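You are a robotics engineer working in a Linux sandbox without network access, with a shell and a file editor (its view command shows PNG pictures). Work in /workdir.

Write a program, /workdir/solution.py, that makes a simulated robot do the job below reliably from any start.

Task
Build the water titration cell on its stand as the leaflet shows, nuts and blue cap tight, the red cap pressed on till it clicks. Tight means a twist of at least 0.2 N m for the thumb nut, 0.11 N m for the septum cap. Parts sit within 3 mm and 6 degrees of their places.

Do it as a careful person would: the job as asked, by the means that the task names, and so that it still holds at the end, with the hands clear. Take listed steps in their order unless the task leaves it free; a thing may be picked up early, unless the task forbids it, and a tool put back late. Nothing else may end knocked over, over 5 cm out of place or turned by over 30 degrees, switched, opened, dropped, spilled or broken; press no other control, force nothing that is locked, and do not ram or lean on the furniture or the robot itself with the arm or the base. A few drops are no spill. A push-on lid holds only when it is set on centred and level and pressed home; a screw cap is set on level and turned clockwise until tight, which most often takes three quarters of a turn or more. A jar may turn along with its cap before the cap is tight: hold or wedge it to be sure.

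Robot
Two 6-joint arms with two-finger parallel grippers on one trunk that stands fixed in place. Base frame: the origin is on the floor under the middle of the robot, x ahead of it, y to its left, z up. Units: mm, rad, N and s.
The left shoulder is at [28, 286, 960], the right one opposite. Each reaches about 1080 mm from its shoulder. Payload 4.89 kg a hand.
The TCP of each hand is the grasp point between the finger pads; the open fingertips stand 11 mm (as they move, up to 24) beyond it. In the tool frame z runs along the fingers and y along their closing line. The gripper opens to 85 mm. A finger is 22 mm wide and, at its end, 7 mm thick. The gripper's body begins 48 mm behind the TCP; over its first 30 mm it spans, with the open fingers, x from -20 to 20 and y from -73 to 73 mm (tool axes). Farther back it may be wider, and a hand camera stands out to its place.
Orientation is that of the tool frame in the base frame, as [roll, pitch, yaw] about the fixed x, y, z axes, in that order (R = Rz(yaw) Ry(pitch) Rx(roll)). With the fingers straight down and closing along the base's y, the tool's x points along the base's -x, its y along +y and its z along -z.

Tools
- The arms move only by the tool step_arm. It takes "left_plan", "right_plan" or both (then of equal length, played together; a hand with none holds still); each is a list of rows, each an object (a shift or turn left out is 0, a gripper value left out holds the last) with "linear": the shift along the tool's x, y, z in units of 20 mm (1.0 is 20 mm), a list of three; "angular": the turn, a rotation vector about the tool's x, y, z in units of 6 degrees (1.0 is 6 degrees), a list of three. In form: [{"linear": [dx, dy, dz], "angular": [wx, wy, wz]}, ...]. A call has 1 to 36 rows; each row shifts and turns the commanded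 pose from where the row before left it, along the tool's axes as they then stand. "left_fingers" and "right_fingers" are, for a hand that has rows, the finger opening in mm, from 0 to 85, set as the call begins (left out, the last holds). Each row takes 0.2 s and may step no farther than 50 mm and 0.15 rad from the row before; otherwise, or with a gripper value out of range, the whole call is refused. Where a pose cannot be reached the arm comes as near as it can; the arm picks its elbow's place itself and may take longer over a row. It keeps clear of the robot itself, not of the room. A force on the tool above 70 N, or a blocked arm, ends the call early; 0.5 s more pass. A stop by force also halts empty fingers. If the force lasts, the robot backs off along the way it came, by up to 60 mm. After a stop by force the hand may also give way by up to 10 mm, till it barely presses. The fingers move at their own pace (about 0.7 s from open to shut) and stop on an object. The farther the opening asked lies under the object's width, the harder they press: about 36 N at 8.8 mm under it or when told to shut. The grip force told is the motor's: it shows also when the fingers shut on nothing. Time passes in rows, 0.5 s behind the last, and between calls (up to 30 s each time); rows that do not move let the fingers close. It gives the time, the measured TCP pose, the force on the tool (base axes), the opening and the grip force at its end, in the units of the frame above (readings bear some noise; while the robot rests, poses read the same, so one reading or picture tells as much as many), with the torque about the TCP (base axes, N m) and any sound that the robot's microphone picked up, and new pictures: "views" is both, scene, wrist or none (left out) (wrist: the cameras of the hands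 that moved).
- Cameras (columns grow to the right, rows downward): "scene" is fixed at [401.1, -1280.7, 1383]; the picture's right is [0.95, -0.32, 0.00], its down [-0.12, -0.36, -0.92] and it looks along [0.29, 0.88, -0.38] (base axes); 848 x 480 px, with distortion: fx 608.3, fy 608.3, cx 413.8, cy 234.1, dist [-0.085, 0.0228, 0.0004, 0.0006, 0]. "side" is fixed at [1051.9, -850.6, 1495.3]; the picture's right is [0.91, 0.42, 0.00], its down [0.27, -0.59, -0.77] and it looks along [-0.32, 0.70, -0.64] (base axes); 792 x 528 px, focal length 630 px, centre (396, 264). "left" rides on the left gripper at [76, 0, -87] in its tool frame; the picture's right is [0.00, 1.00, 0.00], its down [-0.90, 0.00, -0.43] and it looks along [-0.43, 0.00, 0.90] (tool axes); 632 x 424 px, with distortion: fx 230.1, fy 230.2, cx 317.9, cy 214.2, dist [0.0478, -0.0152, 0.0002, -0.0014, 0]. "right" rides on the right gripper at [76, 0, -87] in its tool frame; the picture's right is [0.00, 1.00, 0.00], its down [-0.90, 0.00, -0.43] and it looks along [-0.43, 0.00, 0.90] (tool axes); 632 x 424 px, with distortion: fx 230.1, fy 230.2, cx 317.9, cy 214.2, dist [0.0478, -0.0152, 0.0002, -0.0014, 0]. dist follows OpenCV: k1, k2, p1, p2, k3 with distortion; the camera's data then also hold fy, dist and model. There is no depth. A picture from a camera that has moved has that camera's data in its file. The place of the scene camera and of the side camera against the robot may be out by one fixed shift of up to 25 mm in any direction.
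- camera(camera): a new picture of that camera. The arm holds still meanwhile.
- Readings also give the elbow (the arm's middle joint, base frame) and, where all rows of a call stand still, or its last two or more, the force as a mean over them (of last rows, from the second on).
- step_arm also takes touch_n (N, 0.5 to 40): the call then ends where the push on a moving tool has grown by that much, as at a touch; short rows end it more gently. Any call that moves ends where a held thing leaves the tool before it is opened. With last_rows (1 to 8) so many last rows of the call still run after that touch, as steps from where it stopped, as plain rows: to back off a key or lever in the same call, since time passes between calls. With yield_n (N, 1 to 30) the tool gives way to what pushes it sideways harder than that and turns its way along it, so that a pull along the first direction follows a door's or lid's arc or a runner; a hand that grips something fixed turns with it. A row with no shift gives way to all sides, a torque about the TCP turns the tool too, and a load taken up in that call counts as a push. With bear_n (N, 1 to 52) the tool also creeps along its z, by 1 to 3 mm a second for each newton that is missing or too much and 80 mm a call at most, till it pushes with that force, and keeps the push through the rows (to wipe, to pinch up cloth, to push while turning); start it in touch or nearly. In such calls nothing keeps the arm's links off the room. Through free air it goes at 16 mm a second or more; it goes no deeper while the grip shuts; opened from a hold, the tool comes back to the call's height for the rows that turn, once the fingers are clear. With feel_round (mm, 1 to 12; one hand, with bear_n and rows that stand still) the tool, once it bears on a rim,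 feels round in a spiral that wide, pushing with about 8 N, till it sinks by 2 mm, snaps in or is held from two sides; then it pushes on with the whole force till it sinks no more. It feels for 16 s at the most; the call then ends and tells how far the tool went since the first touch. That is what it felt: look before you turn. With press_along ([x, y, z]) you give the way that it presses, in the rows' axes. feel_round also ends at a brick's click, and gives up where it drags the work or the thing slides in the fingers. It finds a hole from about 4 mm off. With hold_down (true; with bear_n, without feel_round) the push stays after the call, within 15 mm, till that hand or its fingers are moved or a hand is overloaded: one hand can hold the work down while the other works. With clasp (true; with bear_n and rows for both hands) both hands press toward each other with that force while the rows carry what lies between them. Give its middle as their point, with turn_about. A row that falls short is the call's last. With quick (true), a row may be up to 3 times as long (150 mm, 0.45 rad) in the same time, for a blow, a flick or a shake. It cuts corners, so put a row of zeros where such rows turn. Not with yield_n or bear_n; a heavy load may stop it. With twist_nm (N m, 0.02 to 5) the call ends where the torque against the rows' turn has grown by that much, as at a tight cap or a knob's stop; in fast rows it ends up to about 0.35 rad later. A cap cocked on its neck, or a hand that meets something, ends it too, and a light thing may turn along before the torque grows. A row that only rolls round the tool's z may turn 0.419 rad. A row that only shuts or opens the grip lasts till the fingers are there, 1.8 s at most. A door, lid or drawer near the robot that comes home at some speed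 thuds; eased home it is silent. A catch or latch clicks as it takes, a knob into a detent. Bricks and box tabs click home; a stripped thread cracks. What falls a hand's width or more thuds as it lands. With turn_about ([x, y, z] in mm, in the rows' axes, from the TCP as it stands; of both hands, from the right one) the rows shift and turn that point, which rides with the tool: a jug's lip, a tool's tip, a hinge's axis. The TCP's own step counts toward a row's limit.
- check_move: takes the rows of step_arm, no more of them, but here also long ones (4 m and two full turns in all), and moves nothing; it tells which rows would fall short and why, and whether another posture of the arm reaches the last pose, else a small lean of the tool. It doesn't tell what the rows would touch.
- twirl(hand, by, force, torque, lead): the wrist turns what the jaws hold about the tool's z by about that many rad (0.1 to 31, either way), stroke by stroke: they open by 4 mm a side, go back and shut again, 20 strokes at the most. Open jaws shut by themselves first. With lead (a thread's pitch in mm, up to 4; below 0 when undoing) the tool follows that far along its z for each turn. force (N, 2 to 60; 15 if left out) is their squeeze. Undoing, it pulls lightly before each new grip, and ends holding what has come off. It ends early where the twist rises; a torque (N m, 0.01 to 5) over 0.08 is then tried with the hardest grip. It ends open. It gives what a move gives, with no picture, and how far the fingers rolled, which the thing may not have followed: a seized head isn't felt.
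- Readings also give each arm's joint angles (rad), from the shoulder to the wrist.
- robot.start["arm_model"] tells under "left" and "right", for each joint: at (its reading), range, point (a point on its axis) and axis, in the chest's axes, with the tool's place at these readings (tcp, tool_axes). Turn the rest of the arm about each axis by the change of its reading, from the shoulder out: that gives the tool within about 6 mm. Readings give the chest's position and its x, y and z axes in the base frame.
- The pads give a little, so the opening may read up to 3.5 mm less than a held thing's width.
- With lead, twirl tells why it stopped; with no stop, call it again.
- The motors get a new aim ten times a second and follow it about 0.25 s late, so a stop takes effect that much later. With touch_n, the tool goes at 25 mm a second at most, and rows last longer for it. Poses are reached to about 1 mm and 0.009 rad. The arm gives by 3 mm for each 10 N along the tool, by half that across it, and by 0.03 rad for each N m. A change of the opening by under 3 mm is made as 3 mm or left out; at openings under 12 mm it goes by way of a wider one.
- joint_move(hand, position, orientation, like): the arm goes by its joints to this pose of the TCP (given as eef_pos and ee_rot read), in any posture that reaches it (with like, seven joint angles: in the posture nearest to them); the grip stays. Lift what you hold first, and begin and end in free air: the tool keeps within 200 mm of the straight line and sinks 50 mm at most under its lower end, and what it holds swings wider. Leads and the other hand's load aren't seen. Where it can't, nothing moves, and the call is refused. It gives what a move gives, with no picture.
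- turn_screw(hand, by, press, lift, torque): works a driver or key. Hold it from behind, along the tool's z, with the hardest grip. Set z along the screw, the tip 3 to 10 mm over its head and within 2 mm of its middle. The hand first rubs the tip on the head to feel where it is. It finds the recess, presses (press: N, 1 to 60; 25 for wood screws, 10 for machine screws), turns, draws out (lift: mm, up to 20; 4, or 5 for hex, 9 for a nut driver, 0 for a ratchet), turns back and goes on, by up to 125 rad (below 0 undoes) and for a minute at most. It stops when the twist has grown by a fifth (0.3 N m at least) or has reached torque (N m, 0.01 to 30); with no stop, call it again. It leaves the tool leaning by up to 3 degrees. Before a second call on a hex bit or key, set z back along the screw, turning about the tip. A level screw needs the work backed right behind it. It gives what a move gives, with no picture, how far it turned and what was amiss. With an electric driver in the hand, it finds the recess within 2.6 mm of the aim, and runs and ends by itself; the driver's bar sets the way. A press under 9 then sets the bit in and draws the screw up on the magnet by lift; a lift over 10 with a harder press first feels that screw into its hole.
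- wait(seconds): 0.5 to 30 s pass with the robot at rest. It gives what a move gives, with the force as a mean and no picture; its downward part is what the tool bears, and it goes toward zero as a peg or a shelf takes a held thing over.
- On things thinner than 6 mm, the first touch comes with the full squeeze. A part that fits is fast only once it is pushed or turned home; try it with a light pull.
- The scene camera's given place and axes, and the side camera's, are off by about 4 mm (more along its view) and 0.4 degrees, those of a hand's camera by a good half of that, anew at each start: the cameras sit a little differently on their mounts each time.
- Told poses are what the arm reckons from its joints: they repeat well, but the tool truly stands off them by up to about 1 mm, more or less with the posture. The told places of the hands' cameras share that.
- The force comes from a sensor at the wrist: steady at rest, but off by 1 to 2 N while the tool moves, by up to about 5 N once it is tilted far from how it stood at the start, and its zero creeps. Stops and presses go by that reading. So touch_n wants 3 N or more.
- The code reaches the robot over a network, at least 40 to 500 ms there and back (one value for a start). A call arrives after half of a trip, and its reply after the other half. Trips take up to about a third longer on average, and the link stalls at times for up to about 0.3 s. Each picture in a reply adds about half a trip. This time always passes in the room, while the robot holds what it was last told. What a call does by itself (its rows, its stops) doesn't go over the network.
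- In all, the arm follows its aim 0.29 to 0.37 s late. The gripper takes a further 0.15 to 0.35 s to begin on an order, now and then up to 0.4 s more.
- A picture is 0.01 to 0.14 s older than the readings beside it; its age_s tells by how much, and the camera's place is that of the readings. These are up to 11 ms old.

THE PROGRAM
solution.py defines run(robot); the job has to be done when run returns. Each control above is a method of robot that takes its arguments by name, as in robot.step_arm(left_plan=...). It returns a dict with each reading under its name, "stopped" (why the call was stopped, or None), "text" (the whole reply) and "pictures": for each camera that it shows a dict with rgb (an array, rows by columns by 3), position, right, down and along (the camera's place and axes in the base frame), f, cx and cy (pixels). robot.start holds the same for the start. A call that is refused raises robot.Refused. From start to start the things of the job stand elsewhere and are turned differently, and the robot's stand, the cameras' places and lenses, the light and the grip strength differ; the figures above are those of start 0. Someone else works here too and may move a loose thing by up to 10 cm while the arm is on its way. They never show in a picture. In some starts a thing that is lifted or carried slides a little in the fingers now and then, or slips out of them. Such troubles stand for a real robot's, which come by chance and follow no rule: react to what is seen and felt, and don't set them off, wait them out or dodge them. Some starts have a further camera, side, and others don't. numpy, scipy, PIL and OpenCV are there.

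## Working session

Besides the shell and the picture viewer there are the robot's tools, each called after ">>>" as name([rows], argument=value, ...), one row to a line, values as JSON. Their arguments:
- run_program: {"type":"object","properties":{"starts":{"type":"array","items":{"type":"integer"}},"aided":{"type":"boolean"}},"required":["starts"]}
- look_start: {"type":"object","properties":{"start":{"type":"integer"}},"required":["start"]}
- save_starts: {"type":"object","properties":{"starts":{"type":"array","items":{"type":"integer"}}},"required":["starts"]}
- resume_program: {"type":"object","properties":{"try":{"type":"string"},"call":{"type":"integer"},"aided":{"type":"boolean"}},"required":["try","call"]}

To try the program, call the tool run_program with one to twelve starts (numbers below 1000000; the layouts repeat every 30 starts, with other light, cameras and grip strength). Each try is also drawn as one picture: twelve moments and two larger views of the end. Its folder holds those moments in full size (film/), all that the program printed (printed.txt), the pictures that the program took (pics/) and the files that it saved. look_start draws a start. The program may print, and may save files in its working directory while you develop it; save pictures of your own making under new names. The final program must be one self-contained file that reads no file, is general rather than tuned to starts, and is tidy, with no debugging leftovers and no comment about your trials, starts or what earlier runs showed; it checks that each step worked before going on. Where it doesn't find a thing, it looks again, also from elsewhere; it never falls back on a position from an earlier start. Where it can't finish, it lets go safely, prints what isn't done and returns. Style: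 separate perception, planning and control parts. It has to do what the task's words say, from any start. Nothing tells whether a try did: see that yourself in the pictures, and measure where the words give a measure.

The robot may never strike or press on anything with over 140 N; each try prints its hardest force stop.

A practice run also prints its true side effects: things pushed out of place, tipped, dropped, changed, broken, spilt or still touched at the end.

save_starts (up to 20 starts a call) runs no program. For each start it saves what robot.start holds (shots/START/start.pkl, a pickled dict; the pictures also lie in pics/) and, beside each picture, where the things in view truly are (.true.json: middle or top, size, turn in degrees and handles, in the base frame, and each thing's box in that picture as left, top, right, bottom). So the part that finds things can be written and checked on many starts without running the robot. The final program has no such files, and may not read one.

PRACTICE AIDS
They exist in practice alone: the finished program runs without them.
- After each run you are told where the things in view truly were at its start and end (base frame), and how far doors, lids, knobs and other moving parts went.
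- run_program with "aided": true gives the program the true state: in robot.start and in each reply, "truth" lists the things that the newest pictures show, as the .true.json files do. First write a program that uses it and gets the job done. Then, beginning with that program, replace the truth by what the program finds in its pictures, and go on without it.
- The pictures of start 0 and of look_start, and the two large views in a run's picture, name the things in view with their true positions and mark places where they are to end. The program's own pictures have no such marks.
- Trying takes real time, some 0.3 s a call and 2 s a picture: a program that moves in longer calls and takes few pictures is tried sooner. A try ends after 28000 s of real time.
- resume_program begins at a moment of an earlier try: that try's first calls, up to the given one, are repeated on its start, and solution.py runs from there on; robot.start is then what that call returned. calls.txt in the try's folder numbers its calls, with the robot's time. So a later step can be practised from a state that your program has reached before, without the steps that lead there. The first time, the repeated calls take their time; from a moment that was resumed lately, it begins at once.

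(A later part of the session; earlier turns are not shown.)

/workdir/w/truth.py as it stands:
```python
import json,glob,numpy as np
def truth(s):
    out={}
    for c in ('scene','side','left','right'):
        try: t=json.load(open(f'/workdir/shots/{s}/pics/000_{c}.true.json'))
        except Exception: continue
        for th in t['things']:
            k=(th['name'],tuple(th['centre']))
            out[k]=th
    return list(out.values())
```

```bash
cd /workdir && awk '/checkpoint done3/{f=1} f' runs/033_start614/log.txt | awk '/TROUBLE/{n++} n<1' | grep -E "in hand|mark|AIM|LEFT|stroke" | cut -c1-170; awk '/checkpoint done3/{f=1} f' runs/033_start614/log.txt | grep -E "^   #(1[45][0-9]|20[0-9]|21[0-7]) " | cut -c1-150 | sed -n '8,20p;21,40p'
```

```text
   mark [-0.67 -1.06] -0.05 0.81
   mark [-0.39 -0.6 ] -0.05 0.53
   in hand [array([-2.1,  0. ,  0. ]), array([-5. ,  0.1,  2. ])] [array([0., 0., 0.]), array([0., 0., 0.])] [0.7  0.69]
   LEFT nut 7.9 of 15
   AIM nut left yaw -150 vision [-0.39 -0.6 ] final [0.5  0.33]
  stroke 0 False left 7.5 twist 0.03 [3.92 1.09 1.93] False
  stroke 1 False left 5.3 twist 0.04 [-0.76 -0.28  2.74] False
  stroke 2 False left 5.8 twist 0.03 [ 0.15 -4.14  0.3 ] False
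  stroke 3 False left 5.8 twist 0.01 [ 2.58 -1.19  3.26] False
  stroke 4 False left 5.4 twist 0.01 [-2.07 -0.59  0.01] False
  stroke 5 False left 4.3 twist 0.01 [-2.55 -0.22  0.7 ] False
  stroke 6 False left 4.3 twist 0.02 [ 2.55 -2.38  0.24] False
  stroke 7 False left 4.0 twist 0.04 [-1.35  0.31  0.  ] False
  stroke 8 False left 3.7 twist 0.02 [-2.22  0.02  1.73] False
  stroke 9 False left 3.9 twist 0.02 [-0.05  3.96  2.12] False
  stroke 10 False left 2.2 twist 0.03 [ 0.93 -1.62  1.95] False
  stroke 11 False left 2.7 twist 0.03 [-2.37 -0.2   2.39] False
  stroke 12 False left 2.2 twist -0.01 [-2.12 -0.87 -0.2 ] False
  stroke 13 False left 2.2 twist 0.03 [ 2.33 -1.99  0.29] False
  stroke 14 False left 1.1 twist 0.01 [-0.17  0.56  1.61] False
  stroke 15 False left 1.5 twist -0.01 [-0.39  1.75  0.12] False
  stroke 16 False left 1.0 twist 0.04 [ 0.63 -2.53  0.33] False
  stroke 17 False left 0.2 twist 0.01 [-0.15  0.86  2.01] False
  stroke 18 False left 0.6 twist -0.03 [-0.37 -0.19 -0.12] True
  stroke 19 True left 1.9 twist 0.01 [-0.77 -1.87  0.67] False
  stroke 20 False left 1.8 twist 0.03 [0.38 3.3  0.61] False
  stroke 21 False left 1.0 twist -0.0 [-0.8   0.65  0.36] False
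  stroke 22 False left 0.7 twist 0.01 [ 0.43  3.01 -0.01] False
  stroke 23 False left -0.0 twist 0.02 [ 0.45 -2.18 -0.13] False
  stroke 24 False left 2.3 twist 0.09 [ 9.56 -9.09 -1.34] False
  stroke 25 False left 0.1 twist -0.26 [ 9.   -0.57  0.06] True
   #147 401s l [802.5  87.3 891.8] off [-0.1 -1.   0. ] F [ 1.3 -1.9  4.2] T [0.05 0.04 0.02] w 24.0 42.9 {'twist_nm': 0.16, 'fingers': 0.0}  
   #148 403s l [802.9  88.2 890.7] off [ 0.3 -0.1 -1.1] F [ 0.4 -0.3  2.2] T [ 0.05  0.06 -0.01] w 32.8 0.0 {'fingers': 32.5}  
   #149 406s l [804.2  94.  892.6] off [-0.4  0.1 -0.4] F [ 0.2 -0.1  0.9] T [-0.02  0.05 -0.01] w 32.8 0.0   
   #150 411s l [802.3  87.5 891.4] off [-0.4 -0.7 -0.1] F [-2.3 -0.5  4.5] T [0.09 0.1  0.01] w 24.0 42.5 {'twist_nm': 0.16, 'fingers': 0.0}  
   #151 413s l [803.   88.5 891.2] off [ 0.3  0.3 -0.3] F [ 0.1 -0.3  2.1] T [ 0.03  0.1  -0.03] w 33.3 0.1 {'fingers': 32.5}  
   #152 416s l [804.4  94.  892.4] off [ 0.1  0.1 -0.2] F [-0.3 -0.   0.9] T [ 0.   -0.02 -0.02] w 33.3 0.0   
   #153 420s l [802.4  87.6 890.7] off [-0.  -0.6 -0.4] F [-2.  -0.9  1. ] T [ 0.02 -0.02 -0.02] w 24.0 42.7 {'twist_nm': 0.16, 'fingers': 0.0}  
   #154 422s l [802.4  87.5 890.7] off [-0.  -0.7 -0.4] F [ 0.1 -0.   1.2] T [ 0.03  0.04 -0.02] w 33.3 0.0 {'fingers': 32.5}  
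   #155 426s l [804.5  93.2 892. ] off [ 0.4 -0.6 -0.3] F [-0.2 -0.3  0.7] T [ 0.   -0.02 -0.01] w 33.3 0.1   
   #156 431s l [802.3  88.  890.6] off [ 0.1 -0.1 -0.2] F [ 3.3 -2.3  1.7] T [0.05 0.09 0.  ] w 24.0 42.9 {'twist_nm': 0.16, 'fingers': 0.0}  
   #157 433s l [801.3  88.4 890.7] off [-0.9  0.3 -0.1] F [ 1.  -0.3  1.4] T [ 0.03  0.02 -0.02] w 32.8 0.1 {'fingers': 32.5}  
   #158 436s l [804.2  94.  892.1] off [-0.1  0.4  0.1] F [0.2 0.3 1.6] T [-0.08  0.05 -0.02] w 32.8 0.2   
   #159 440s l [801.9  88.2 890.5] off [-0.5  0.3 -0. ] F [0.  1.3 4. ] T [0.01 0.05 0.  ] w 24.0 43.1 {'twist_nm': 0.16, 'fingers': 0.0}  
   #200 517s l [804.1  88.  890.4] off [ 1.  -0.5 -0.1] F [-0.2 -1.   1.7] T [ 0.01  0.08 -0.03] w 24.0 42.6   
   #201 518s l [803.9  87.8 890.4] off [ 1.  -0.6 -0.1] F [-1.4 -3.2  2.5] T [0.12 0.12 0.03] w 24.0 43.0   
   #202 520s l [803.4  87.5 890.4] off [ 0.7 -0.8 -0.1] F [-1.1 -2.5  0.9] T [-0.07  0.11 -0.01] w 24.0 42.5   
   #203 521s l [803.2  87.3 890.4] off [ 0.6 -0.8 -0.1] F [-2.4 -1.8  2. ] T [0.04 0.09 0.03] w 24.0 42.7   
   #204 522s l [802.9  87.2 890.4] off [ 0.5 -0.8 -0.1] F [-0.6 -2.5  1.9] T [-0.05  0.27  0.01] w 24.0 42.7   
   #205 524s l [803.4  88.  890.4] off [ 1.  -0.  -0.1] F [ 0.2 -0.6  1.2] T [ 0.04  0.03 -0.01] w 33.3 0.1 {'fingers': 32.5}  
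   #206 528s l [805.5  93.7 889.4] off [ 1.3  0.1 -0.8] F [0.  0.  1.1] T [0.   0.02 0.  ] w 33.3 0.0   
   #207 532s l [802.1  88.2 890.3] off [-0.2  0.3  0.1] F [1.  3.8 1.6] T [0.03 0.15 0.  ] w 24.0 43.2 {'twist_nm': 0.16, 'fingers': 0.0}  
   #208 535s l [802.   88.  890.3] off [-0.3  0.1  0.1] F [0.6 0.5 1. ] T [-0.03  0.05 -0.02] w 33.3 0.1 {'fingers': 32.5}  
   #209 538s l [803.4  93.9 889.8] off [-0.8 -0.  -0. ] F [0.1 0.  0.9] T [-0.01  0.08  0.  ] w 33.3 0.1   
   #210 542s l [802.2  87.9 889.5] off [-0.1 -0.3 -0.3] F [-1.   0.3  1.4] T [0.11 0.06 0.01] w 24.0 43.1 {'twist_nm': 0.16, 'fingers': 0.0}  
   #211 544s l [802.2  87.9 889.5] off [-0.1 -0.3 -0.3] F [-0.2 -0.4  1. ] T [ 0.07 -0.01  0.01] w 32.8 0.0 {'fingers': 32.5}  
   #212 548s l [804.3  94.2 889.3] off [ 0.2  0.2 -0.2] F [-0.2 -0.   1.5] T [-0.08 -0.01 -0.02] w 32.8 0.0   
   #213 552s l [802.   88.1 889.1] off [-0.2 -0.2 -0.4] F [1.5 3.7 1.6] T [-0.03  0.19 -0.03] w 24.0 42.9 {'twist_nm': 0.16, 'fingers': 0.0}  
   #214 554s l [802.   88.1 889.2] off [-0.2 -0.2 -0.3] F [1.1 0.7 1.6] T [-0.01  0.16 -0.03] w 32.8 0.0 {'fingers': 32.5}  
   #215 557s l [803.5  93.9 889. ] off [-0.6 -0.4 -0.2] F [-0.2  0.1  0.7] T [0.02 0.01 0.  ] w 32.8 0.0   
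   #216 562s l [802.6  87.5 888.6] off [ 0.3 -1.1 -0.6] F [ 1.3 -3.   1.4] T [0.04 0.14 0.  ] w 24.0 42.5 {'twist_nm': 0.16, 'fingers': 0.0}  
   #217 564s l [802.2  88.8 888.5] off [-0.1  0.2 -0.7] F [ 0.8 -0.8  1.5] T [ 0.    0.08 -0.02] w 32.8 0.1 {'fingers': 32.5}  
```

```bash
cd /workdir && grep -nE "shot|seen drying" runs/033_start613/log.txt | grep -B1 "seen drying" | grep shot | tr '\n' ' '; cat w/show.py | head -40; sed -n 30,60p w/off.py
```

```text
43:   shot 10 1215:   shot 42 1224:   shot 43 1255:   shot 50 1274:   shot 51 1283:   shot 52 1314:   shot 59 1331:   shot 60 1340:   shot 61 1370:   shot 68 1388:   shot 69 1397:   shot 70 1428:   shot 77 1445:   shot 78 """show.py run:shot[,shot] ... [-r radius px] [-s scale] [-k kinds] [-p] : crops round the fingertips, with the scene's belief drawn"""
from off import *
import argparse
ap=argparse.ArgumentParser(); ap.add_argument('w',nargs='+'); ap.add_argument('-r',type=int,default=100); ap.add_argument('-s',type=int,default=3); ap.add_argument('-k',default=''); ap.add_argument('-p',action='store_true'); ap.add_argument('-c',type=int,default=3); ap.add_argument('-z',type=float,default=45); ap.add_argument('-f',action='store_true'); ap.add_argument('-g',type=float,default=1.0)
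a=ap.parse_args(); ims=[]
for w in a.w:
    run,ns=w.split(':'); D={d['n']:d for d in shots(run)}
    for n in ns.split(','):
        d=D[int(n)] if int(n)>0 else D[max(D)+int(n)]; v=view_of(d); v.raw=(255*(v.raw/255.)**(1/a.g)).astype(np.uint8)
        TH=[(k,d['tool']@ih if ih is not None and not f else T) for k,T,f,ih in d['things']]
        items=[(SHAPES[k],T) for k,T in TH if not a.k or k in a.k.split(',')]
        crop=None if a.f else (apply(d['tool'],(0,0,a.z)),a.r)
        if a.p: ims.append(draw(v,[],a.s,crop))
        if a.k!='none': ims.append(draw(v,items,a.s,crop,others=[(SHAPES[k],T) for k,T in TH]))
sheet(ims,min(a.c,len(ims)),'a.png')
        p, _ = view.edges(shape, T, others)
        if len(p):
            for u in view.project(p):
                cv2.circle(im, tuple(np.round(((u + 0.5) * scale - 0.5)).astype(int)), 0 if scale < 4 else 1, colour, -1)
    if crop is not None:
        c = (view.project(crop[0]) + 0.5) * scale; r = crop[1] * scale
        im = cv2.getRectSubPix(im, (2 * r, 2 * r), (float(round(c[0])) - 0.5, float(round(c[1])) - 0.5))
    return im
def sheet(ims, cols, path):
    ims = list(ims); ims += [ims[0] * 0] * (-len(ims) % cols)
    cv2.imwrite(path, np.vstack([np.hstack(ims[i:i + cols]) for i in range(0, len(ims), cols)])[..., ::-1])
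NAMES = {'titration cell': 'cell', 'cell stirrer': 'stirrer', 'seal ring': 'seal ring', 'cell cover': 'cover', 'septum': 'septum', 'electrode bush': 'bush', 'bored stopper': 'stopper',
         'indicator electrode': 'indicator', 'drain tube': 'drain', 'generator electrode': 'generator', 'drying tube': 'drying tube', 'thumb nut': 'nut', 'septum cap': 'blue cap',
         'drying tube cap': 'red cap', 'electrode holder': 'holder'}
def true_poses(s):
    out = []
    for t in truth(s % 30):
        k = NAMES.get(t['name'])
        if not k: continue
        sh = SHAPES[k]; R = rot_z(t['yaw'] * DEG)
        if k == 'stirrer': R = R @ rot_y(np.pi / 2)
        elif t['tilt'] > 170: R = R @ rot_y(np.pi)
        elif t['tilt'] > 60: R = R @ rot_y(t['tilt'] * DEG)
        c = np.array(t['centre'], float)
        if t['tilt'] < 10 and k != 'stirrer': c[2] = (744 if k in ('drain', 'indicator') else 764 if k == 'septum' else 740) + sh.height / 2
        if k == 'stirrer': c[2] = 744.5
        out.append((k, pose(c - R @ sh.middle, R), t['tilt']))
    return out
ROUGH = pickle.load(open('/workdir/w/stand_rough.pkl', 'rb'))
def state(run, tag):
    L=[l for l in open(f'/workdir/runs/{run}/state.txt') if f"'tag': '{tag}'" in l][-1]
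```

```bash
cd /workdir/w && python3 show.py 033_start613:42,43,51,52,77,78 -k none -p -r 75 -s 3 -c 3 -z 60 -g 1.3
```

```text
(no output)
```

View /workdir/w/a.png

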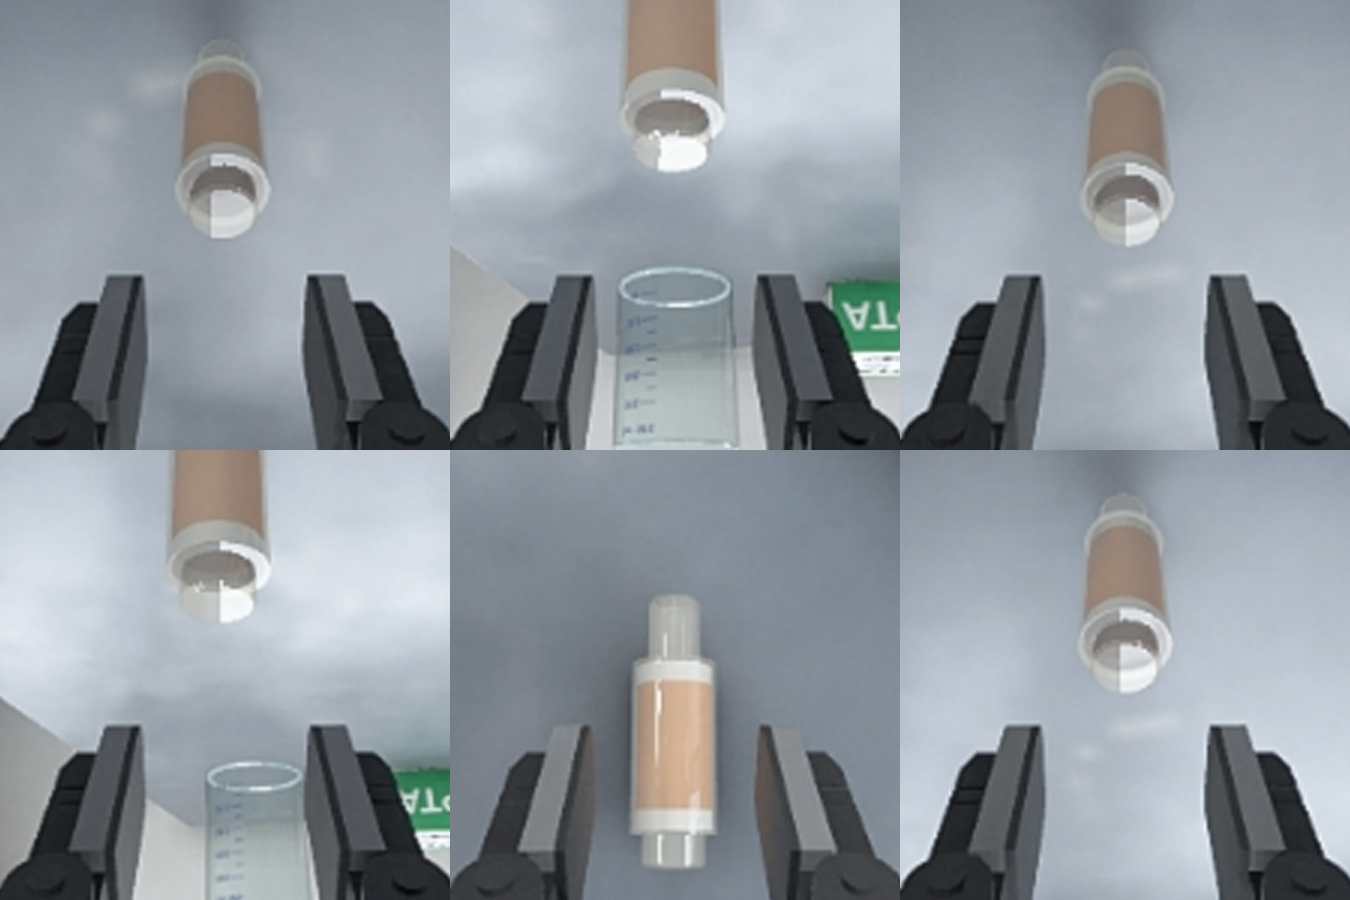

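```bash
cd /workdir && cat > solution.py <<'E'
import numpy as np
def show(r): print('\n'.join(l for l in r['text'].split('\n') if not l.startswith(('right', 'chest'))))
def run(robot):
    show(robot.start)
    for c in ('scene', 'left'): robot.camera(camera=c)
    show(robot.wait(seconds=2))
    z = [{'linear': [0, 0, 0]}] * 5
    show(robot.step_arm(left_plan=z, left_fingers=32.5))
    show(robot.wait(seconds=2))
    robot.camera(camera='left')
E
grep -hB1 "turned another way" runs/02[5-9]*/log.txt runs/03*/log.txt | grep seen | grep -v "nut" | cut -c1-100
```

```text
   seen bush [-17.99  -2.57  15.98] 0.43
   seen bush [-2.75 -3.73 23.97] 0.59
   seen drying tube [-23.83   0.13 -66.07] 0.53
   seen drying tube [-25.29   0.95 -65.72] 0.55
   seen drying tube [-24.56   0.2  -65.89] 0.54
   seen drying tube [-24.48   0.34 -65.9 ] 0.56
```

>>> resume_program(try="033_start614", call=219, aided=true)

```text
start 614: the program ran to its end; ended at 582 s after 6 calls; force stops 0; side effects: none; picture: runs/034_start614/film.png
truly, at the start (base frame, mm): titration cell middle [881.0, 219.0, 780.0], turned 169.0 degrees; cell stirrer middle [638.0, -68.0, 745.0], turned 21.0 degrees; seal ring middle [822.0, 374.0, 744.0], turned 97.0 degrees; cell cover middle [635.0, 264.0, 752.0], turned 75.0 degrees; septum middle [864.0, -286.0, 771.0], turned -90.0 degrees; electrode bush middle [656.0, -264.0, 752.0], turned 178.0 degrees; bored stopper middle [862.0, -356.0, 751.0], turned -90.0 degrees; indicator electrode middle [912.0, -263.0, 794.0], turned -90.0 degrees; drain tube middle [911.0, -309.0, 788.0], turned -90.0 degrees; generator electrode middle [790.0, -157.0, 783.0], turned 47.0 degrees; drying tube middle [683.0, -344.0, 775.0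], turned 139.0 degrees; thumb nut middle [873.0, -29.0, 747.0], turned 84.0 degrees; thumb nut middle [920.0, 4.0, 747.0], turned 22.0 degrees; septum cap middle [902.0, 72.0, 750.0], turned -171.0 degrees; drying tube cap middle [594.0, -78.0, 746.0], turned -23.0 degrees
truly, at the end (base frame, mm): titration cell middle [769.0, 19.0, 806.0], turned 153.0 degrees; cell stirrer middle [770.0, 26.0, 775.0], turned -10.0 degrees; seal ring middle [770.0, 19.0, 846.0], turned 66.0 degrees; cell cover middle [769.0, 20.0, 862.0], turned -90.0 degrees; septum middle [864.0, -286.0, 771.0], turned -90.0 degrees; electrode bush middle [656.0, -264.0, 752.0], turned 178.0 degrees; bored stopper middle [862.0, -356.0, 751.0], turned -90.0 degrees; indicator electrode middle [912.0, -263.0, 794.0], turned -90.0 degrees; drain tube middle [911.0, -309.0, 788.0], turned -90.0 degrees; generator electrode middle [790.0, -157.0, 783.0], turned 47.0 degrees; drying tube middle [683.0, -344.0, 775.0], turned 139.0 degrees; thumb nut middle [873.0, -29.0, 747.0], turned 84.0 degrees; thumb nut middle [800.0, 92.0, 868.0], turned 81.0 degrees; septum cap middle [902.0, 72.0, 750.0], turned -171.0 degrees; drying tube cap middle [594.0, -78.0, 746.0], turned -23.0 degrees; leaflet middle [1092.0, -38.0, 873.0], turned -90.0 degrees
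time_s: 571.6
left_eef_pos: [804.8, 83.5, 889.5]
left_ee_rot: [3.126, 0.279, 2.087]
left_wrist_force: [12.3, -12.3, 0.8]
left_torque: [-0.16, -0.15, 0.06]
left_grip_width: 23.7
left_grip_force: 42.9
left_joint angles: [0.201, 0.768, 0.0, 1.232, 2.199, 1.372, -0.831]
left_elbow: [347.9, 355.0, 1265.9]
left joints allow a turn about the tool's z of: [2.094, -3.84]
time_s: 575.4
left_eef_pos: [804.8, 83.5, 889.5]
left_ee_rot: [3.126, 0.281, 2.087]
left_wrist_force: [12.7, -12.3, 0.8]
left_mean force: [12.63, -12.47, 0.81]
left_torque: [-0.22, -0.12, 0.04]
left_grip_width: 23.7
left_grip_force: 42.8
left_joint angles: [0.199, 0.768, 0.0, 1.234, 2.199, 1.372, -0.833]
left_elbow: [347.9, 355.0, 1265.9]
time_s: 578.8
left_eef_pos: [806.3, 80.4, 891.0]
left_ee_rot: [3.124, 0.288, 2.084]
left_wrist_force: [0.3, -0.2, 1.4]
left_mean force: [2.57, -2.57, 1.96]
left_torque: [0.04, 0.05, 0.01]
left_grip_width: 32.8
left_grip_force: 0.1
left_joint angles: [0.201, 0.771, 0.0, 1.225, 2.203, 1.367, -0.833]
left_elbow: [348.9, 353.9, 1264.8]
left joints allow a turn about the tool's z of: [2.094, -3.84]
time_s: 581.5
left_eef_pos: [806.3, 80.4, 891.0]
left_ee_rot: [3.124, 0.288, 2.084]
left_wrist_force: [-0.2, -0.2, 1.5]
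left_mean force: [0.23, -0.24, 1.32]
left_torque: [0.05, -0.02, 0.01]
left_grip_width: 32.8
left_grip_force: 0.0
left_joint angles: [0.201, 0.771, 0.0, 1.225, 2.203, 1.367, -0.833]
left_elbow: [348.9, 353.9, 1264.8]
```

```bash
cd /workdir/w && ls && wc -l src/* && cat final.sh build.sh sum.sh
```

```text
a.png
aim.py
b.png
bak
build.sh
cam.py
clean_032.py
dev.py
ed.py
exp1.py
exp10.py
exp11.py
exp12.py
exp13.py
exp14.py
exp2.py
exp3.py
exp4.py
exp5.py
exp6.py
exp7.py
exp8.py
exp9.py
final.sh
kin_test.py
lib0.py
lib7.py
mounts.pkl
off.py
rz.py
scene0.png
scene1.png
scene2.png
scene3.png
scene4.png
show.py
side.py
sol_031.py
src
stand_rough.pkl
sum.sh
t1.py
t10.py
t11.py
t12.py
t13.py
t14.py
t15.py
t16.py
t17.py
t18.py
t19.py
t2.py
t20.py
t21.py
t22.py
t23.py
t24.py
t25.py
t26.py
t27.py
t28.py
t3.py
t30.py
t31.py
t32.py
t33.py
t34.py
t35.py
t36.py
t37.py
t38.py
t39.py
t4.py
t40.py
t41.py
t42.py
t43.py
t43b.py
t44.py
t45.py
t46.py
t47.py
t48.py
t5.py
t6.py
t7.py
t8.py
t9.py
truth.py
unused.py
    89 src/00_head.py
   126 src/10_shape.py
   143 src/15_things.py
   374 src/20_view.py
   381 src/25_find.py
   221 src/30_kin.py
   267 src/35_grasp.py
   138 src/40_arm.py
   142 src/50_job.py
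   353 src/55_build.py
  2234 total
#!/bin/bash
# the clean program: the sources without the dev hooks
cd /workdir
cat w/src/*.py | grep -vE '^\s*(log|log_truth|trace|keep|checkpoint)\(|# dev$' > ${1:-solution.py}
python3 -m py_compile ${1:-solution.py} && wc -l ${1:-solution.py}
#!/bin/bash
# usage: build.sh experiment.py [run tag] -> solution.py with dev hooks (and the state of a checkpoint)
cd /workdir; cat w/src/*.py w/dev.py w/lib7.py "w/$1" > solution.py
if [ -n "$2" ]; then L=$(grep -F "'tag': '$3'" runs/$2/state.txt | tail -1); echo "STATE = $L" >> solution.py; echo "$L" | cut -c1-50; fi
python3 -m py_compile solution.py
#!/bin/bash
# one-line summary per start of a run
for d in /workdir/runs/$1_start*; do echo "== ${d##*start}: $(tail -1 $d/printed.txt | cut -c1-100) | $(grep -c '^== checkpoint done' $d/log.txt) done | $(grep -E '^TROUBLE|^STAGE|no low' $d/log.txt | sed -E 's/^(STAGE [a-z ]+) [-0-9[].*/\1/; s/^TROUBLE /!/; s/the //g; s/; commanded.*//' | cut -c1-70 | tr '\n' ';' | cut -c1-${2:-600})"; done
```

```bash
cd /workdir/w && cat src/55_build.py
```

```text
class Handler(Bench):
    """Picks parts up and sets them down."""

    def hand_costs(self):
        return {hand: 0.7 * (hand != self.busy) for hand in HANDS}

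    def inspect(self, arm, part, expected):
        """Checks from close by that a part is where it was thought to be, and notes just where."""
        view, others = arm.look(), self.scene.others(part)
        seen, otherwise = find_closely(part, expected, view, others)
        log('   seen', part.kind, (seen[:3, 3] - expected[:3, 3]) @ arm.pose[:3, :3], round(likeness(part.shape, seen, [view], others), 2))
        moved = np.linalg.norm(apply(seen, part.shape.middle) - apply(expected, part.shape.middle))
        part.sure = likeness(part.shape, seen, [view], others) > 0.27 and (otherwise or moved < 5)
        if not part.sure:
            raise Trouble(f'the {part.kind} is not where it was')
        if otherwise:
            part.pose = seen
            raise Trouble(f'the {part.kind} is turned another way than it seemed')
        part.pose = min(spins(part.kind, seen), key=lambda T: angle_between(T[:3, 1], seen[:3, 1]))

    def grip(self, part, transfer):
        """Looks at a part from just above, comes down on it and shuts the jaws. Returns the arm."""
        arm, grasp = self.use(transfer.hand), transfer.source @ transfer.hold
        rise = max(45, part.cloud[:, 2].max() - BENCH + 22 - lowest(grasp, transfer.opening))
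        self.travel(arm, within_reach(arm.hand, shifted(grasp, UP * rise)), transfer.opening)
        self.inspect(arm, part, transfer.source)
        grasp, part.sure = part.pose @ transfer.hold, False
        arm.settle(shifted(grasp, UP * (arm.pose[2, 3] - grasp[2, 3])), 0.8)
        if arm.lower(grasp[2, 3] + 4):
            raise Trouble(f'the fingers met something above the {part.kind}')
        arm.settle(shifted(grasp, UP * 4), 0.8)
        to_bench = lowest(grasp, transfer.width) < 3 and is_lying(part.pose) and part.shape.radius < 8
        if arm.lower(grasp[2, 3] - 6 * to_bench, 1.5, 3):
            if arm.pose[2, 3] > grasp[2, 3] + 2.5:
                raise Trouble(f'the fingers met something beside the {part.kind}')
            arm.line(shifted(arm.aim, UP * 0.6), 1)
        arm.jaws(0)
        part.in_hand, part.taken = inverse(arm.pose) @ part.pose, transfer._replace(source=part.pose)
        part.in_hand[1, 3] = inverse(transfer.hold)[1, 3]
        self.check_grip(arm, part)
        return arm

    def pick(self, part, transfer):
        rise = 45 if self.scene.supports(part) else 15
        arm = self.grip(part, transfer)
        arm.rise(rise)
        self.check_grip(arm, part)
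        return arm

    @staticmethod
    def holds(arm, part):
        return abs(arm.opening - part.taken.width) < 3.5

    def check_grip(self, arm, part):
        part.pose = arm.pose @ part.in_hand
        if not self.holds(arm, part):
            raise Trouble(f'the {part.kind} is not in the jaws')

    @staticmethod
    def let_go(arm, part, rise=45):
        opening = part.taken.width + 6
        part.pose, part.in_hand, part.taken, part.perched = arm.pose @ part.in_hand, None, None, False
        arm.jaws(opening)
        arm.rise(rise)

    def set_down(self, arm, part, target, rise=25):
        goal = target @ inverse(part.in_hand)
        self.travel(arm, shifted(goal, UP * rise), part=part)
        self.check_grip(arm, part)
        arm.lower(goal[2, 3] - LAYING_AIR - 6, 2.5, 3)
        self.let_go(arm, part)
        part.pose, part.sure = target, not is_lying(target)

    def drag(self, part, hand, start, way):
        """Drags or rolls a part aside under the shut fingertips."""
        arm = self.use(hand)
        self.travel(arm, within_reach(hand, shifted(start, UP * 45)), 40)
        self.inspect(arm, part, part.pose)
        arm.jaws(0)
        arm.settle(shifted(start, UP * 8), 0.8)
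        zero, part.sure = arm.force, False
        arm.lower(start[2, 3] - 3, 1.5, 3)
        arm.push(3, zero, start[2, 3] - 3)
        arm.line(shifted(arm.aim, way), 3)
        arm.rise(45)

    def stage(self, part, step):
        """Moves a part so that it comes nearer to being held as its step needs. Returns whether there was a way."""
        transfer = plan_staging(self.scene, part, step, self.hand_costs())
        if transfer:
            log('STAGE', part.kind, transfer.hand, round(transfer.cost, 1), transfer.target[:3, 3], transfer.source[2, 2].round(1), transfer.target[2, 2].round(1), [round(angle_between(-(T @ transfer.hold)[:3, 2], UP) / DEG) for T in transfer[3:5]], transfer.width)
            self.set_down(self.pick(part, transfer), part, transfer.target)
            return True
        dragging = plan_dragging(self.scene, part)
        if dragging:
            log('STAGE drag', part.kind, dragging[0], dragging[2])
            self.drag(part, *dragging)
        return bool(dragging)

    def put_back(self):
        """Puts back what the working hand still holds, and lifts the hand clear."""
        arm = self.arms[self.busy]
        arm.play([], still=4)
        for part in [part for part in self.scene.parts if part.taken]:
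            if self.holds(arm, part):
                part.pose = arm.pose @ part.in_hand
                self.set_down(arm, part, part.taken.source, 45)
                return
            part.pose = shifted(part.taken.source, (arm.pose - part.taken.source)[:3, 3] * (0.8, 0.8, 0))
            part.in_hand, part.taken, part.sure = None, None, False
        arm.jaws(arm.opening + 4)
        arm.rise(45)

    def persist(self, action, *arguments):
        """Does something, and begins it anew after each trouble."""
        for left in range(TRIES, -1, -1):
            try:
                return action(*arguments)
            except Trouble as trouble:
                log('TROUBLE', trouble)
                self.clear_hand()
                if not left:
                    raise
                print(f'Trying again, as {trouble}.')

    def clear_hand(self):
        """Empties and lifts the working hand. A part that cannot be put back is lowered onto whatever is under it."""
        try:
            self.put_back()
        except Trouble:
            log('TROUBLE in recovering')
            arm = self.arms[self.busy]
            for part in [part for part in self.scene.parts if part.taken]:
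                if self.holds(arm, part):
                    arm.lower(BENCH)
                self.let_go(arm, part)
                part.sure = False


class Builder(Handler):
    """Fits the parts one by one."""

    def prepare(self, step):
        """Moves a step's part early if the growing cell would be in the way of taking it."""
        later = self.scene.before(step)
        part = self.scene.parts[later.parts.index(later.part_for(step))]
        if part.sure and gets_boxed_in(self.scene, part, step, self.hand_costs()):
            self.stage(part, step)
            if not part.sure:
                self.find(part)

    def plan(self, part, step):
        """A way to take a part to its place, after turning or moving it on the bench if need be."""
        for _ in range(4):
            if not part.sure:
                self.find(part)
            transfer = plan_fitting(self.scene, step, self.hand_costs())
            if transfer:
                log('PLAN', step.kind, transfer.hand, round(transfer.cost, 1), 'tilt', [round(angle_between(-(T @ transfer.hold)[:3, 2], UP) / DEG) for T in transfer[3:5]], 'hold', transfer.hold[:3, 3], transfer.opening)
                return transfer
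            if not self.stage(part, step):
                break
        part.sure = False
        raise Trouble(f'there is no way to grip the {part.kind}')

    def aim(self, arm, part, step):
        """Measures the held part and its place in one picture. Returns the place."""
        view = arm.look()
        self.check_grip(arm, part)
        place = find_place(self.scene, step, view)
        if part.kind in RODS:
            part.pose, place = find_tip_and_bore(part.shape, part.pose, place, step, view)
            log_truth(part.shape, part.pose, arm.pose[:3, :3] * (1, 1, -1))
        elif part.kind != 'stirrer':
            part.pose = find_in_hand(part.shape, part.pose, view)
        part.in_hand = inverse(arm.pose) @ part.pose
        return nearest_spin(part.kind, place, part.pose)

    def aim_rod(self, arm, part, step, place):
        """Holds a rod's tip in front of its bore and measures both, till the tip shows where it was expected."""
        for _ in range(5):
            arm.settle(sighting(part, step, place), 1.2)
            expected = part.in_hand
            place = self.aim(arm, part, step)
            if apart(part.pose, arm.pose @ expected) < 2.5:
                return place
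        raise Trouble(f'the tip of the {part.kind} cannot be seen')

    @staticmethod
    def descend(arm, part, step, place):
        """Brings the held part over a place and lowers it till it touches. Returns the TCP's height at that place."""
        goal = shifted(place, UP * step.drop) @ inverse(part.in_hand)
        home = goal[2, 3]
        arm.settle(shifted(goal, UP * (arm.pose[2, 3] - home)), 1.0)
        if not arm.lower(home + step.entry + 4):
            arm.settle(shifted(goal, UP * (step.entry + 4)))
            arm.lower(home - 4 * (part.kind != 'stirrer'), 2.5)
        log('   LEFT', step.kind, round(arm.pose[2, 3] - home, 1), 'of', step.entry)
        return home

    def enter(self, arm, part, step):
        """Lowers the held part into its seat, feeling round if it catches. Returns its place."""
        for width in (3, 4, 5):
            place = self.aim(arm, part, step)
            home = self.descend(arm, part, step, place)
            if arm.pose[2, 3] - home > (2.5 if step.push else step.short) and not step.drop:
                arm.feel_round(width, 14 if step.push else 8)
                log('   LEFT after feeling', round(arm.pose[2, 3] - home, 1))
            self.check_grip(arm, part)
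            log('   AIM', step.kind, arm.hand, 'yaw', round(heading(arm.pose) / DEG), 'vision', (place - self.scene.place_of(step))[:2, 3], 'final', (part.pose - self.scene.place_of(step))[:2, 3])
            if arm.pose[2, 3] - home < step.short:
                return place
            arm.rise(home + hover_height(step) - arm.pose[2, 3])
        raise Trouble(f'the {part.kind} does not go in')

    def enter_rod(self, arm, part, step):
        """Like `enter`. A rod would swing between the pads if it were pushed before it is well inside its bore."""
        place = part.taken.target
        for x, y in ((0, 0), (0, 0), (0, 1.3), (0, -1.3), (1.6, 0), (-1.6, 0)):
            place, across = self.aim_rod(arm, part, step, place), arm.pose[:3, 1]
            home = self.descend(arm, part, step, shifted(place, x * np.cross(UP, across) + y * across))
            if 2.5 < arm.pose[2, 3] - home < 25:
                arm.feel_round(3, 14)
                log('   LEFT after feeling', round(arm.pose[2, 3] - home, 1))
            self.check_grip(arm, part)
            left = arm.pose[2, 3] - home
            if left < step.short:
                return place
            if left > step.entry - 6:  # its tip stands on the rim, which tells how far it sticks out
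                part.in_hand = inverse(arm.pose) @ shifted(part.pose, UP * (step.entry - left))
            arm.rise(hover_height(step) - left)
        raise Trouble(f'the {part.kind} does not go in')

    def screw(self, arm, part, step, place):
        """Turns the held part clockwise, a quarter turn at a time, till it is tight. Ends with the jaws open.

        Once the part resists, the strokes go in small steps. Its twist is the torque that goes when the jaws open.
        """
        start, axis = arm.pose, apply(arm.pose, part.in_hand[:3, 3])
        home, gently = (place @ inverse(part.in_hand))[2, 3], False

        def way(count):
            return [turned(start, rot_z(-a), axis) for a in np.linspace(0, np.pi / 2, count)]

        for _ in range(int(4 * step.short / step.pitch) + 8):
            slack, stopped = arm.torque_about(axis), None
            if gently:
                arm.jaws(0)
                for T in way(31)[1:]:
                    arm.play([T], still=1)
                    if arm.torque_about(axis) - slack > step.twist:
                        break
            else:
                rows = [shifted(T, -UP * 1.5 * (start[2, 3] > home + 2)) for T in way(12)]
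                stopped = arm.play(rows[:1] * 4 + rows, fingers=0, twist_nm=0.5 * step.twist)
            self.check_grip(arm, part)
            force, twist = arm.force, arm.torque_about(axis)
            arm.jaws(part.taken.width + 7)
            force, twist = force - arm.force, twist - arm.torque_about(axis)
            log('  stroke', _, gently, 'left', round(arm.pose[2, 3] - home, 1), 'twist', round(twist, 2), force, bool(stopped))
            if gently and twist > 0.85 * step.twist:
                return
            gently = twist > 0.3 * step.twist or bool(stopped)
            shift = np.r_[0.5 * arm.give(force)[:2], max(-step.pitch / 4, home - start[2, 3])]
            start, axis = shifted(start, shift), axis + shift
            done = (heading(start) - heading(arm.aim) + 0.5) % (2 * np.pi) - 0.5
            arm.play(way(12)[:max(1, int(done / (np.pi / 22)))][::-1], still=2)
            arm.aim = arm.pose
        raise Trouble(f'the {part.kind} does not get tight')

    def press(self, arm, part, place, force):
        """Feels for the part's top with the fingertips, and presses on it till it is home or harder does not help."""
        opening, axes = 6 * (part.kind == 'generator'), arm.aim[:3, :3]
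        goal = pose(apply(place, UP * part.shape.height) - axes @ lowest_tip(axes), axes)
        arm.jaws(opening)
        arm.settle(shifted(goal, UP * (arm.pose[2, 3] - goal[2, 3])), 1.0)
        zero = arm.force
        arm.lower(goal[2, 3] - 5, 2.5)
        log('   TOP', part.kind, round(arm.pose[2, 3] - goal[2, 3], 1))
        if force:
            arm.push(force, zero, goal[2, 3] - 4)
            log('   TOP pressed', round(arm.pose[2, 3] - goal[2, 3], 1), arm.force - zero, arm.clicked)
            if arm.pose[2, 3] - goal[2, 3] > 1.2 or part.kind == 'red cap' and not arm.clicked:
                arm.push(HARDEST_PUSH, zero, goal[2, 3] - 4)
                log('   TOP harder', round(arm.pose[2, 3] - goal[2, 3], 1), arm.force - zero, arm.clicked)
        height = arm.pose[2, 3] - goal[2, 3]
        arm.ease(zero)
        arm.rise(30)
        part.pose = shifted(place, UP * height)
        if abs(height) > 3 or part.kind == 'red cap' and not arm.clicked:
            raise Trouble(f'the {part.kind} is not home')

    def check_by_sight(self, arm, part, place):
        """Looks at a part that was let go. The stirrer shows faintly in the glass, so it is looked for outside too."""
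        arm.jaws(50)
        view = arm.look()
        part.pose, match = find_at(self.scene, part, place, view)
        off = part.middle - apply(place, part.shape.middle)
        log('   SIGHT', part.kind, off, round(match, 2), round(angle_between(part.pose[:3, 2], place[:3, 2]) / DEG))
        if part.kind == 'stirrer':
            astray = match < 0.1 and self.scene.locate(part, [view], around(place[:3, 3], 200), 0.5)
        else:
            astray = match < 0.07 or np.linalg.norm(off) > 4.5 or off[2] > 1.5
        if astray:
            raise Trouble(f'the {part.kind} is not in its place')

    def fit(self, step):
        part = self.scene.part_for(step)
        transfer = self.plan(part, step)
        if step.twist and apart(transfer.source, transfer.target) < 3 and self.scene.supports(part):
            arm = self.grip(part, transfer)
            place = shifted(part.pose, UP * (transfer.target - part.pose)[2, 3])
        else:
            arm = self.pick(part, transfer)
            self.travel(arm, shifted(transfer.target @ inverse(part.in_hand), UP * hover_height(step)), part=part)
            self.check_grip(arm, part)
            arm.clicked = False
            place = (self.enter_rod if part.kind in RODS else self.enter)(arm, part, step)
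        try:
            if step.twist:
                self.screw(arm, part, step, place)
        finally:
            self.let_go(arm, part, 70 if part.kind == 'stirrer' else 45)
            part.sure = True
        if step.push or step.twist:
            self.press(arm, part, place, step.push)
        else:
            self.check_by_sight(arm, part, place)
        part.pose, part.fitted = nearest_spin(part.kind, self.scene.place_of(step), place), True
        checkpoint(self, f'done{sum(part.fitted for part in self.scene.parts) - 1}')

    def build(self):
        if restore(self): return resume(self)  # dev
        self.persist(self.survey)
        checkpoint(self, 'survey')
        for step in STEPS:
            with contextlib.suppress(Trouble):
                self.persist(self.prepare, step)
        for step in STEPS:
            self.persist(self.fit, step)


def run(robot):
    job = Builder(robot)
    for action in (job.build, job.withdraw):
        try:
            action()
        except Trouble as trouble:
            print(f'Stopped: {trouble}.')
    missing = [step.kind for step in STEPS[job.scene.fitted_count():]]
    print('Not done: ' + ', '.join(missing) + '.' if missing else 'The cell is built.')
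```

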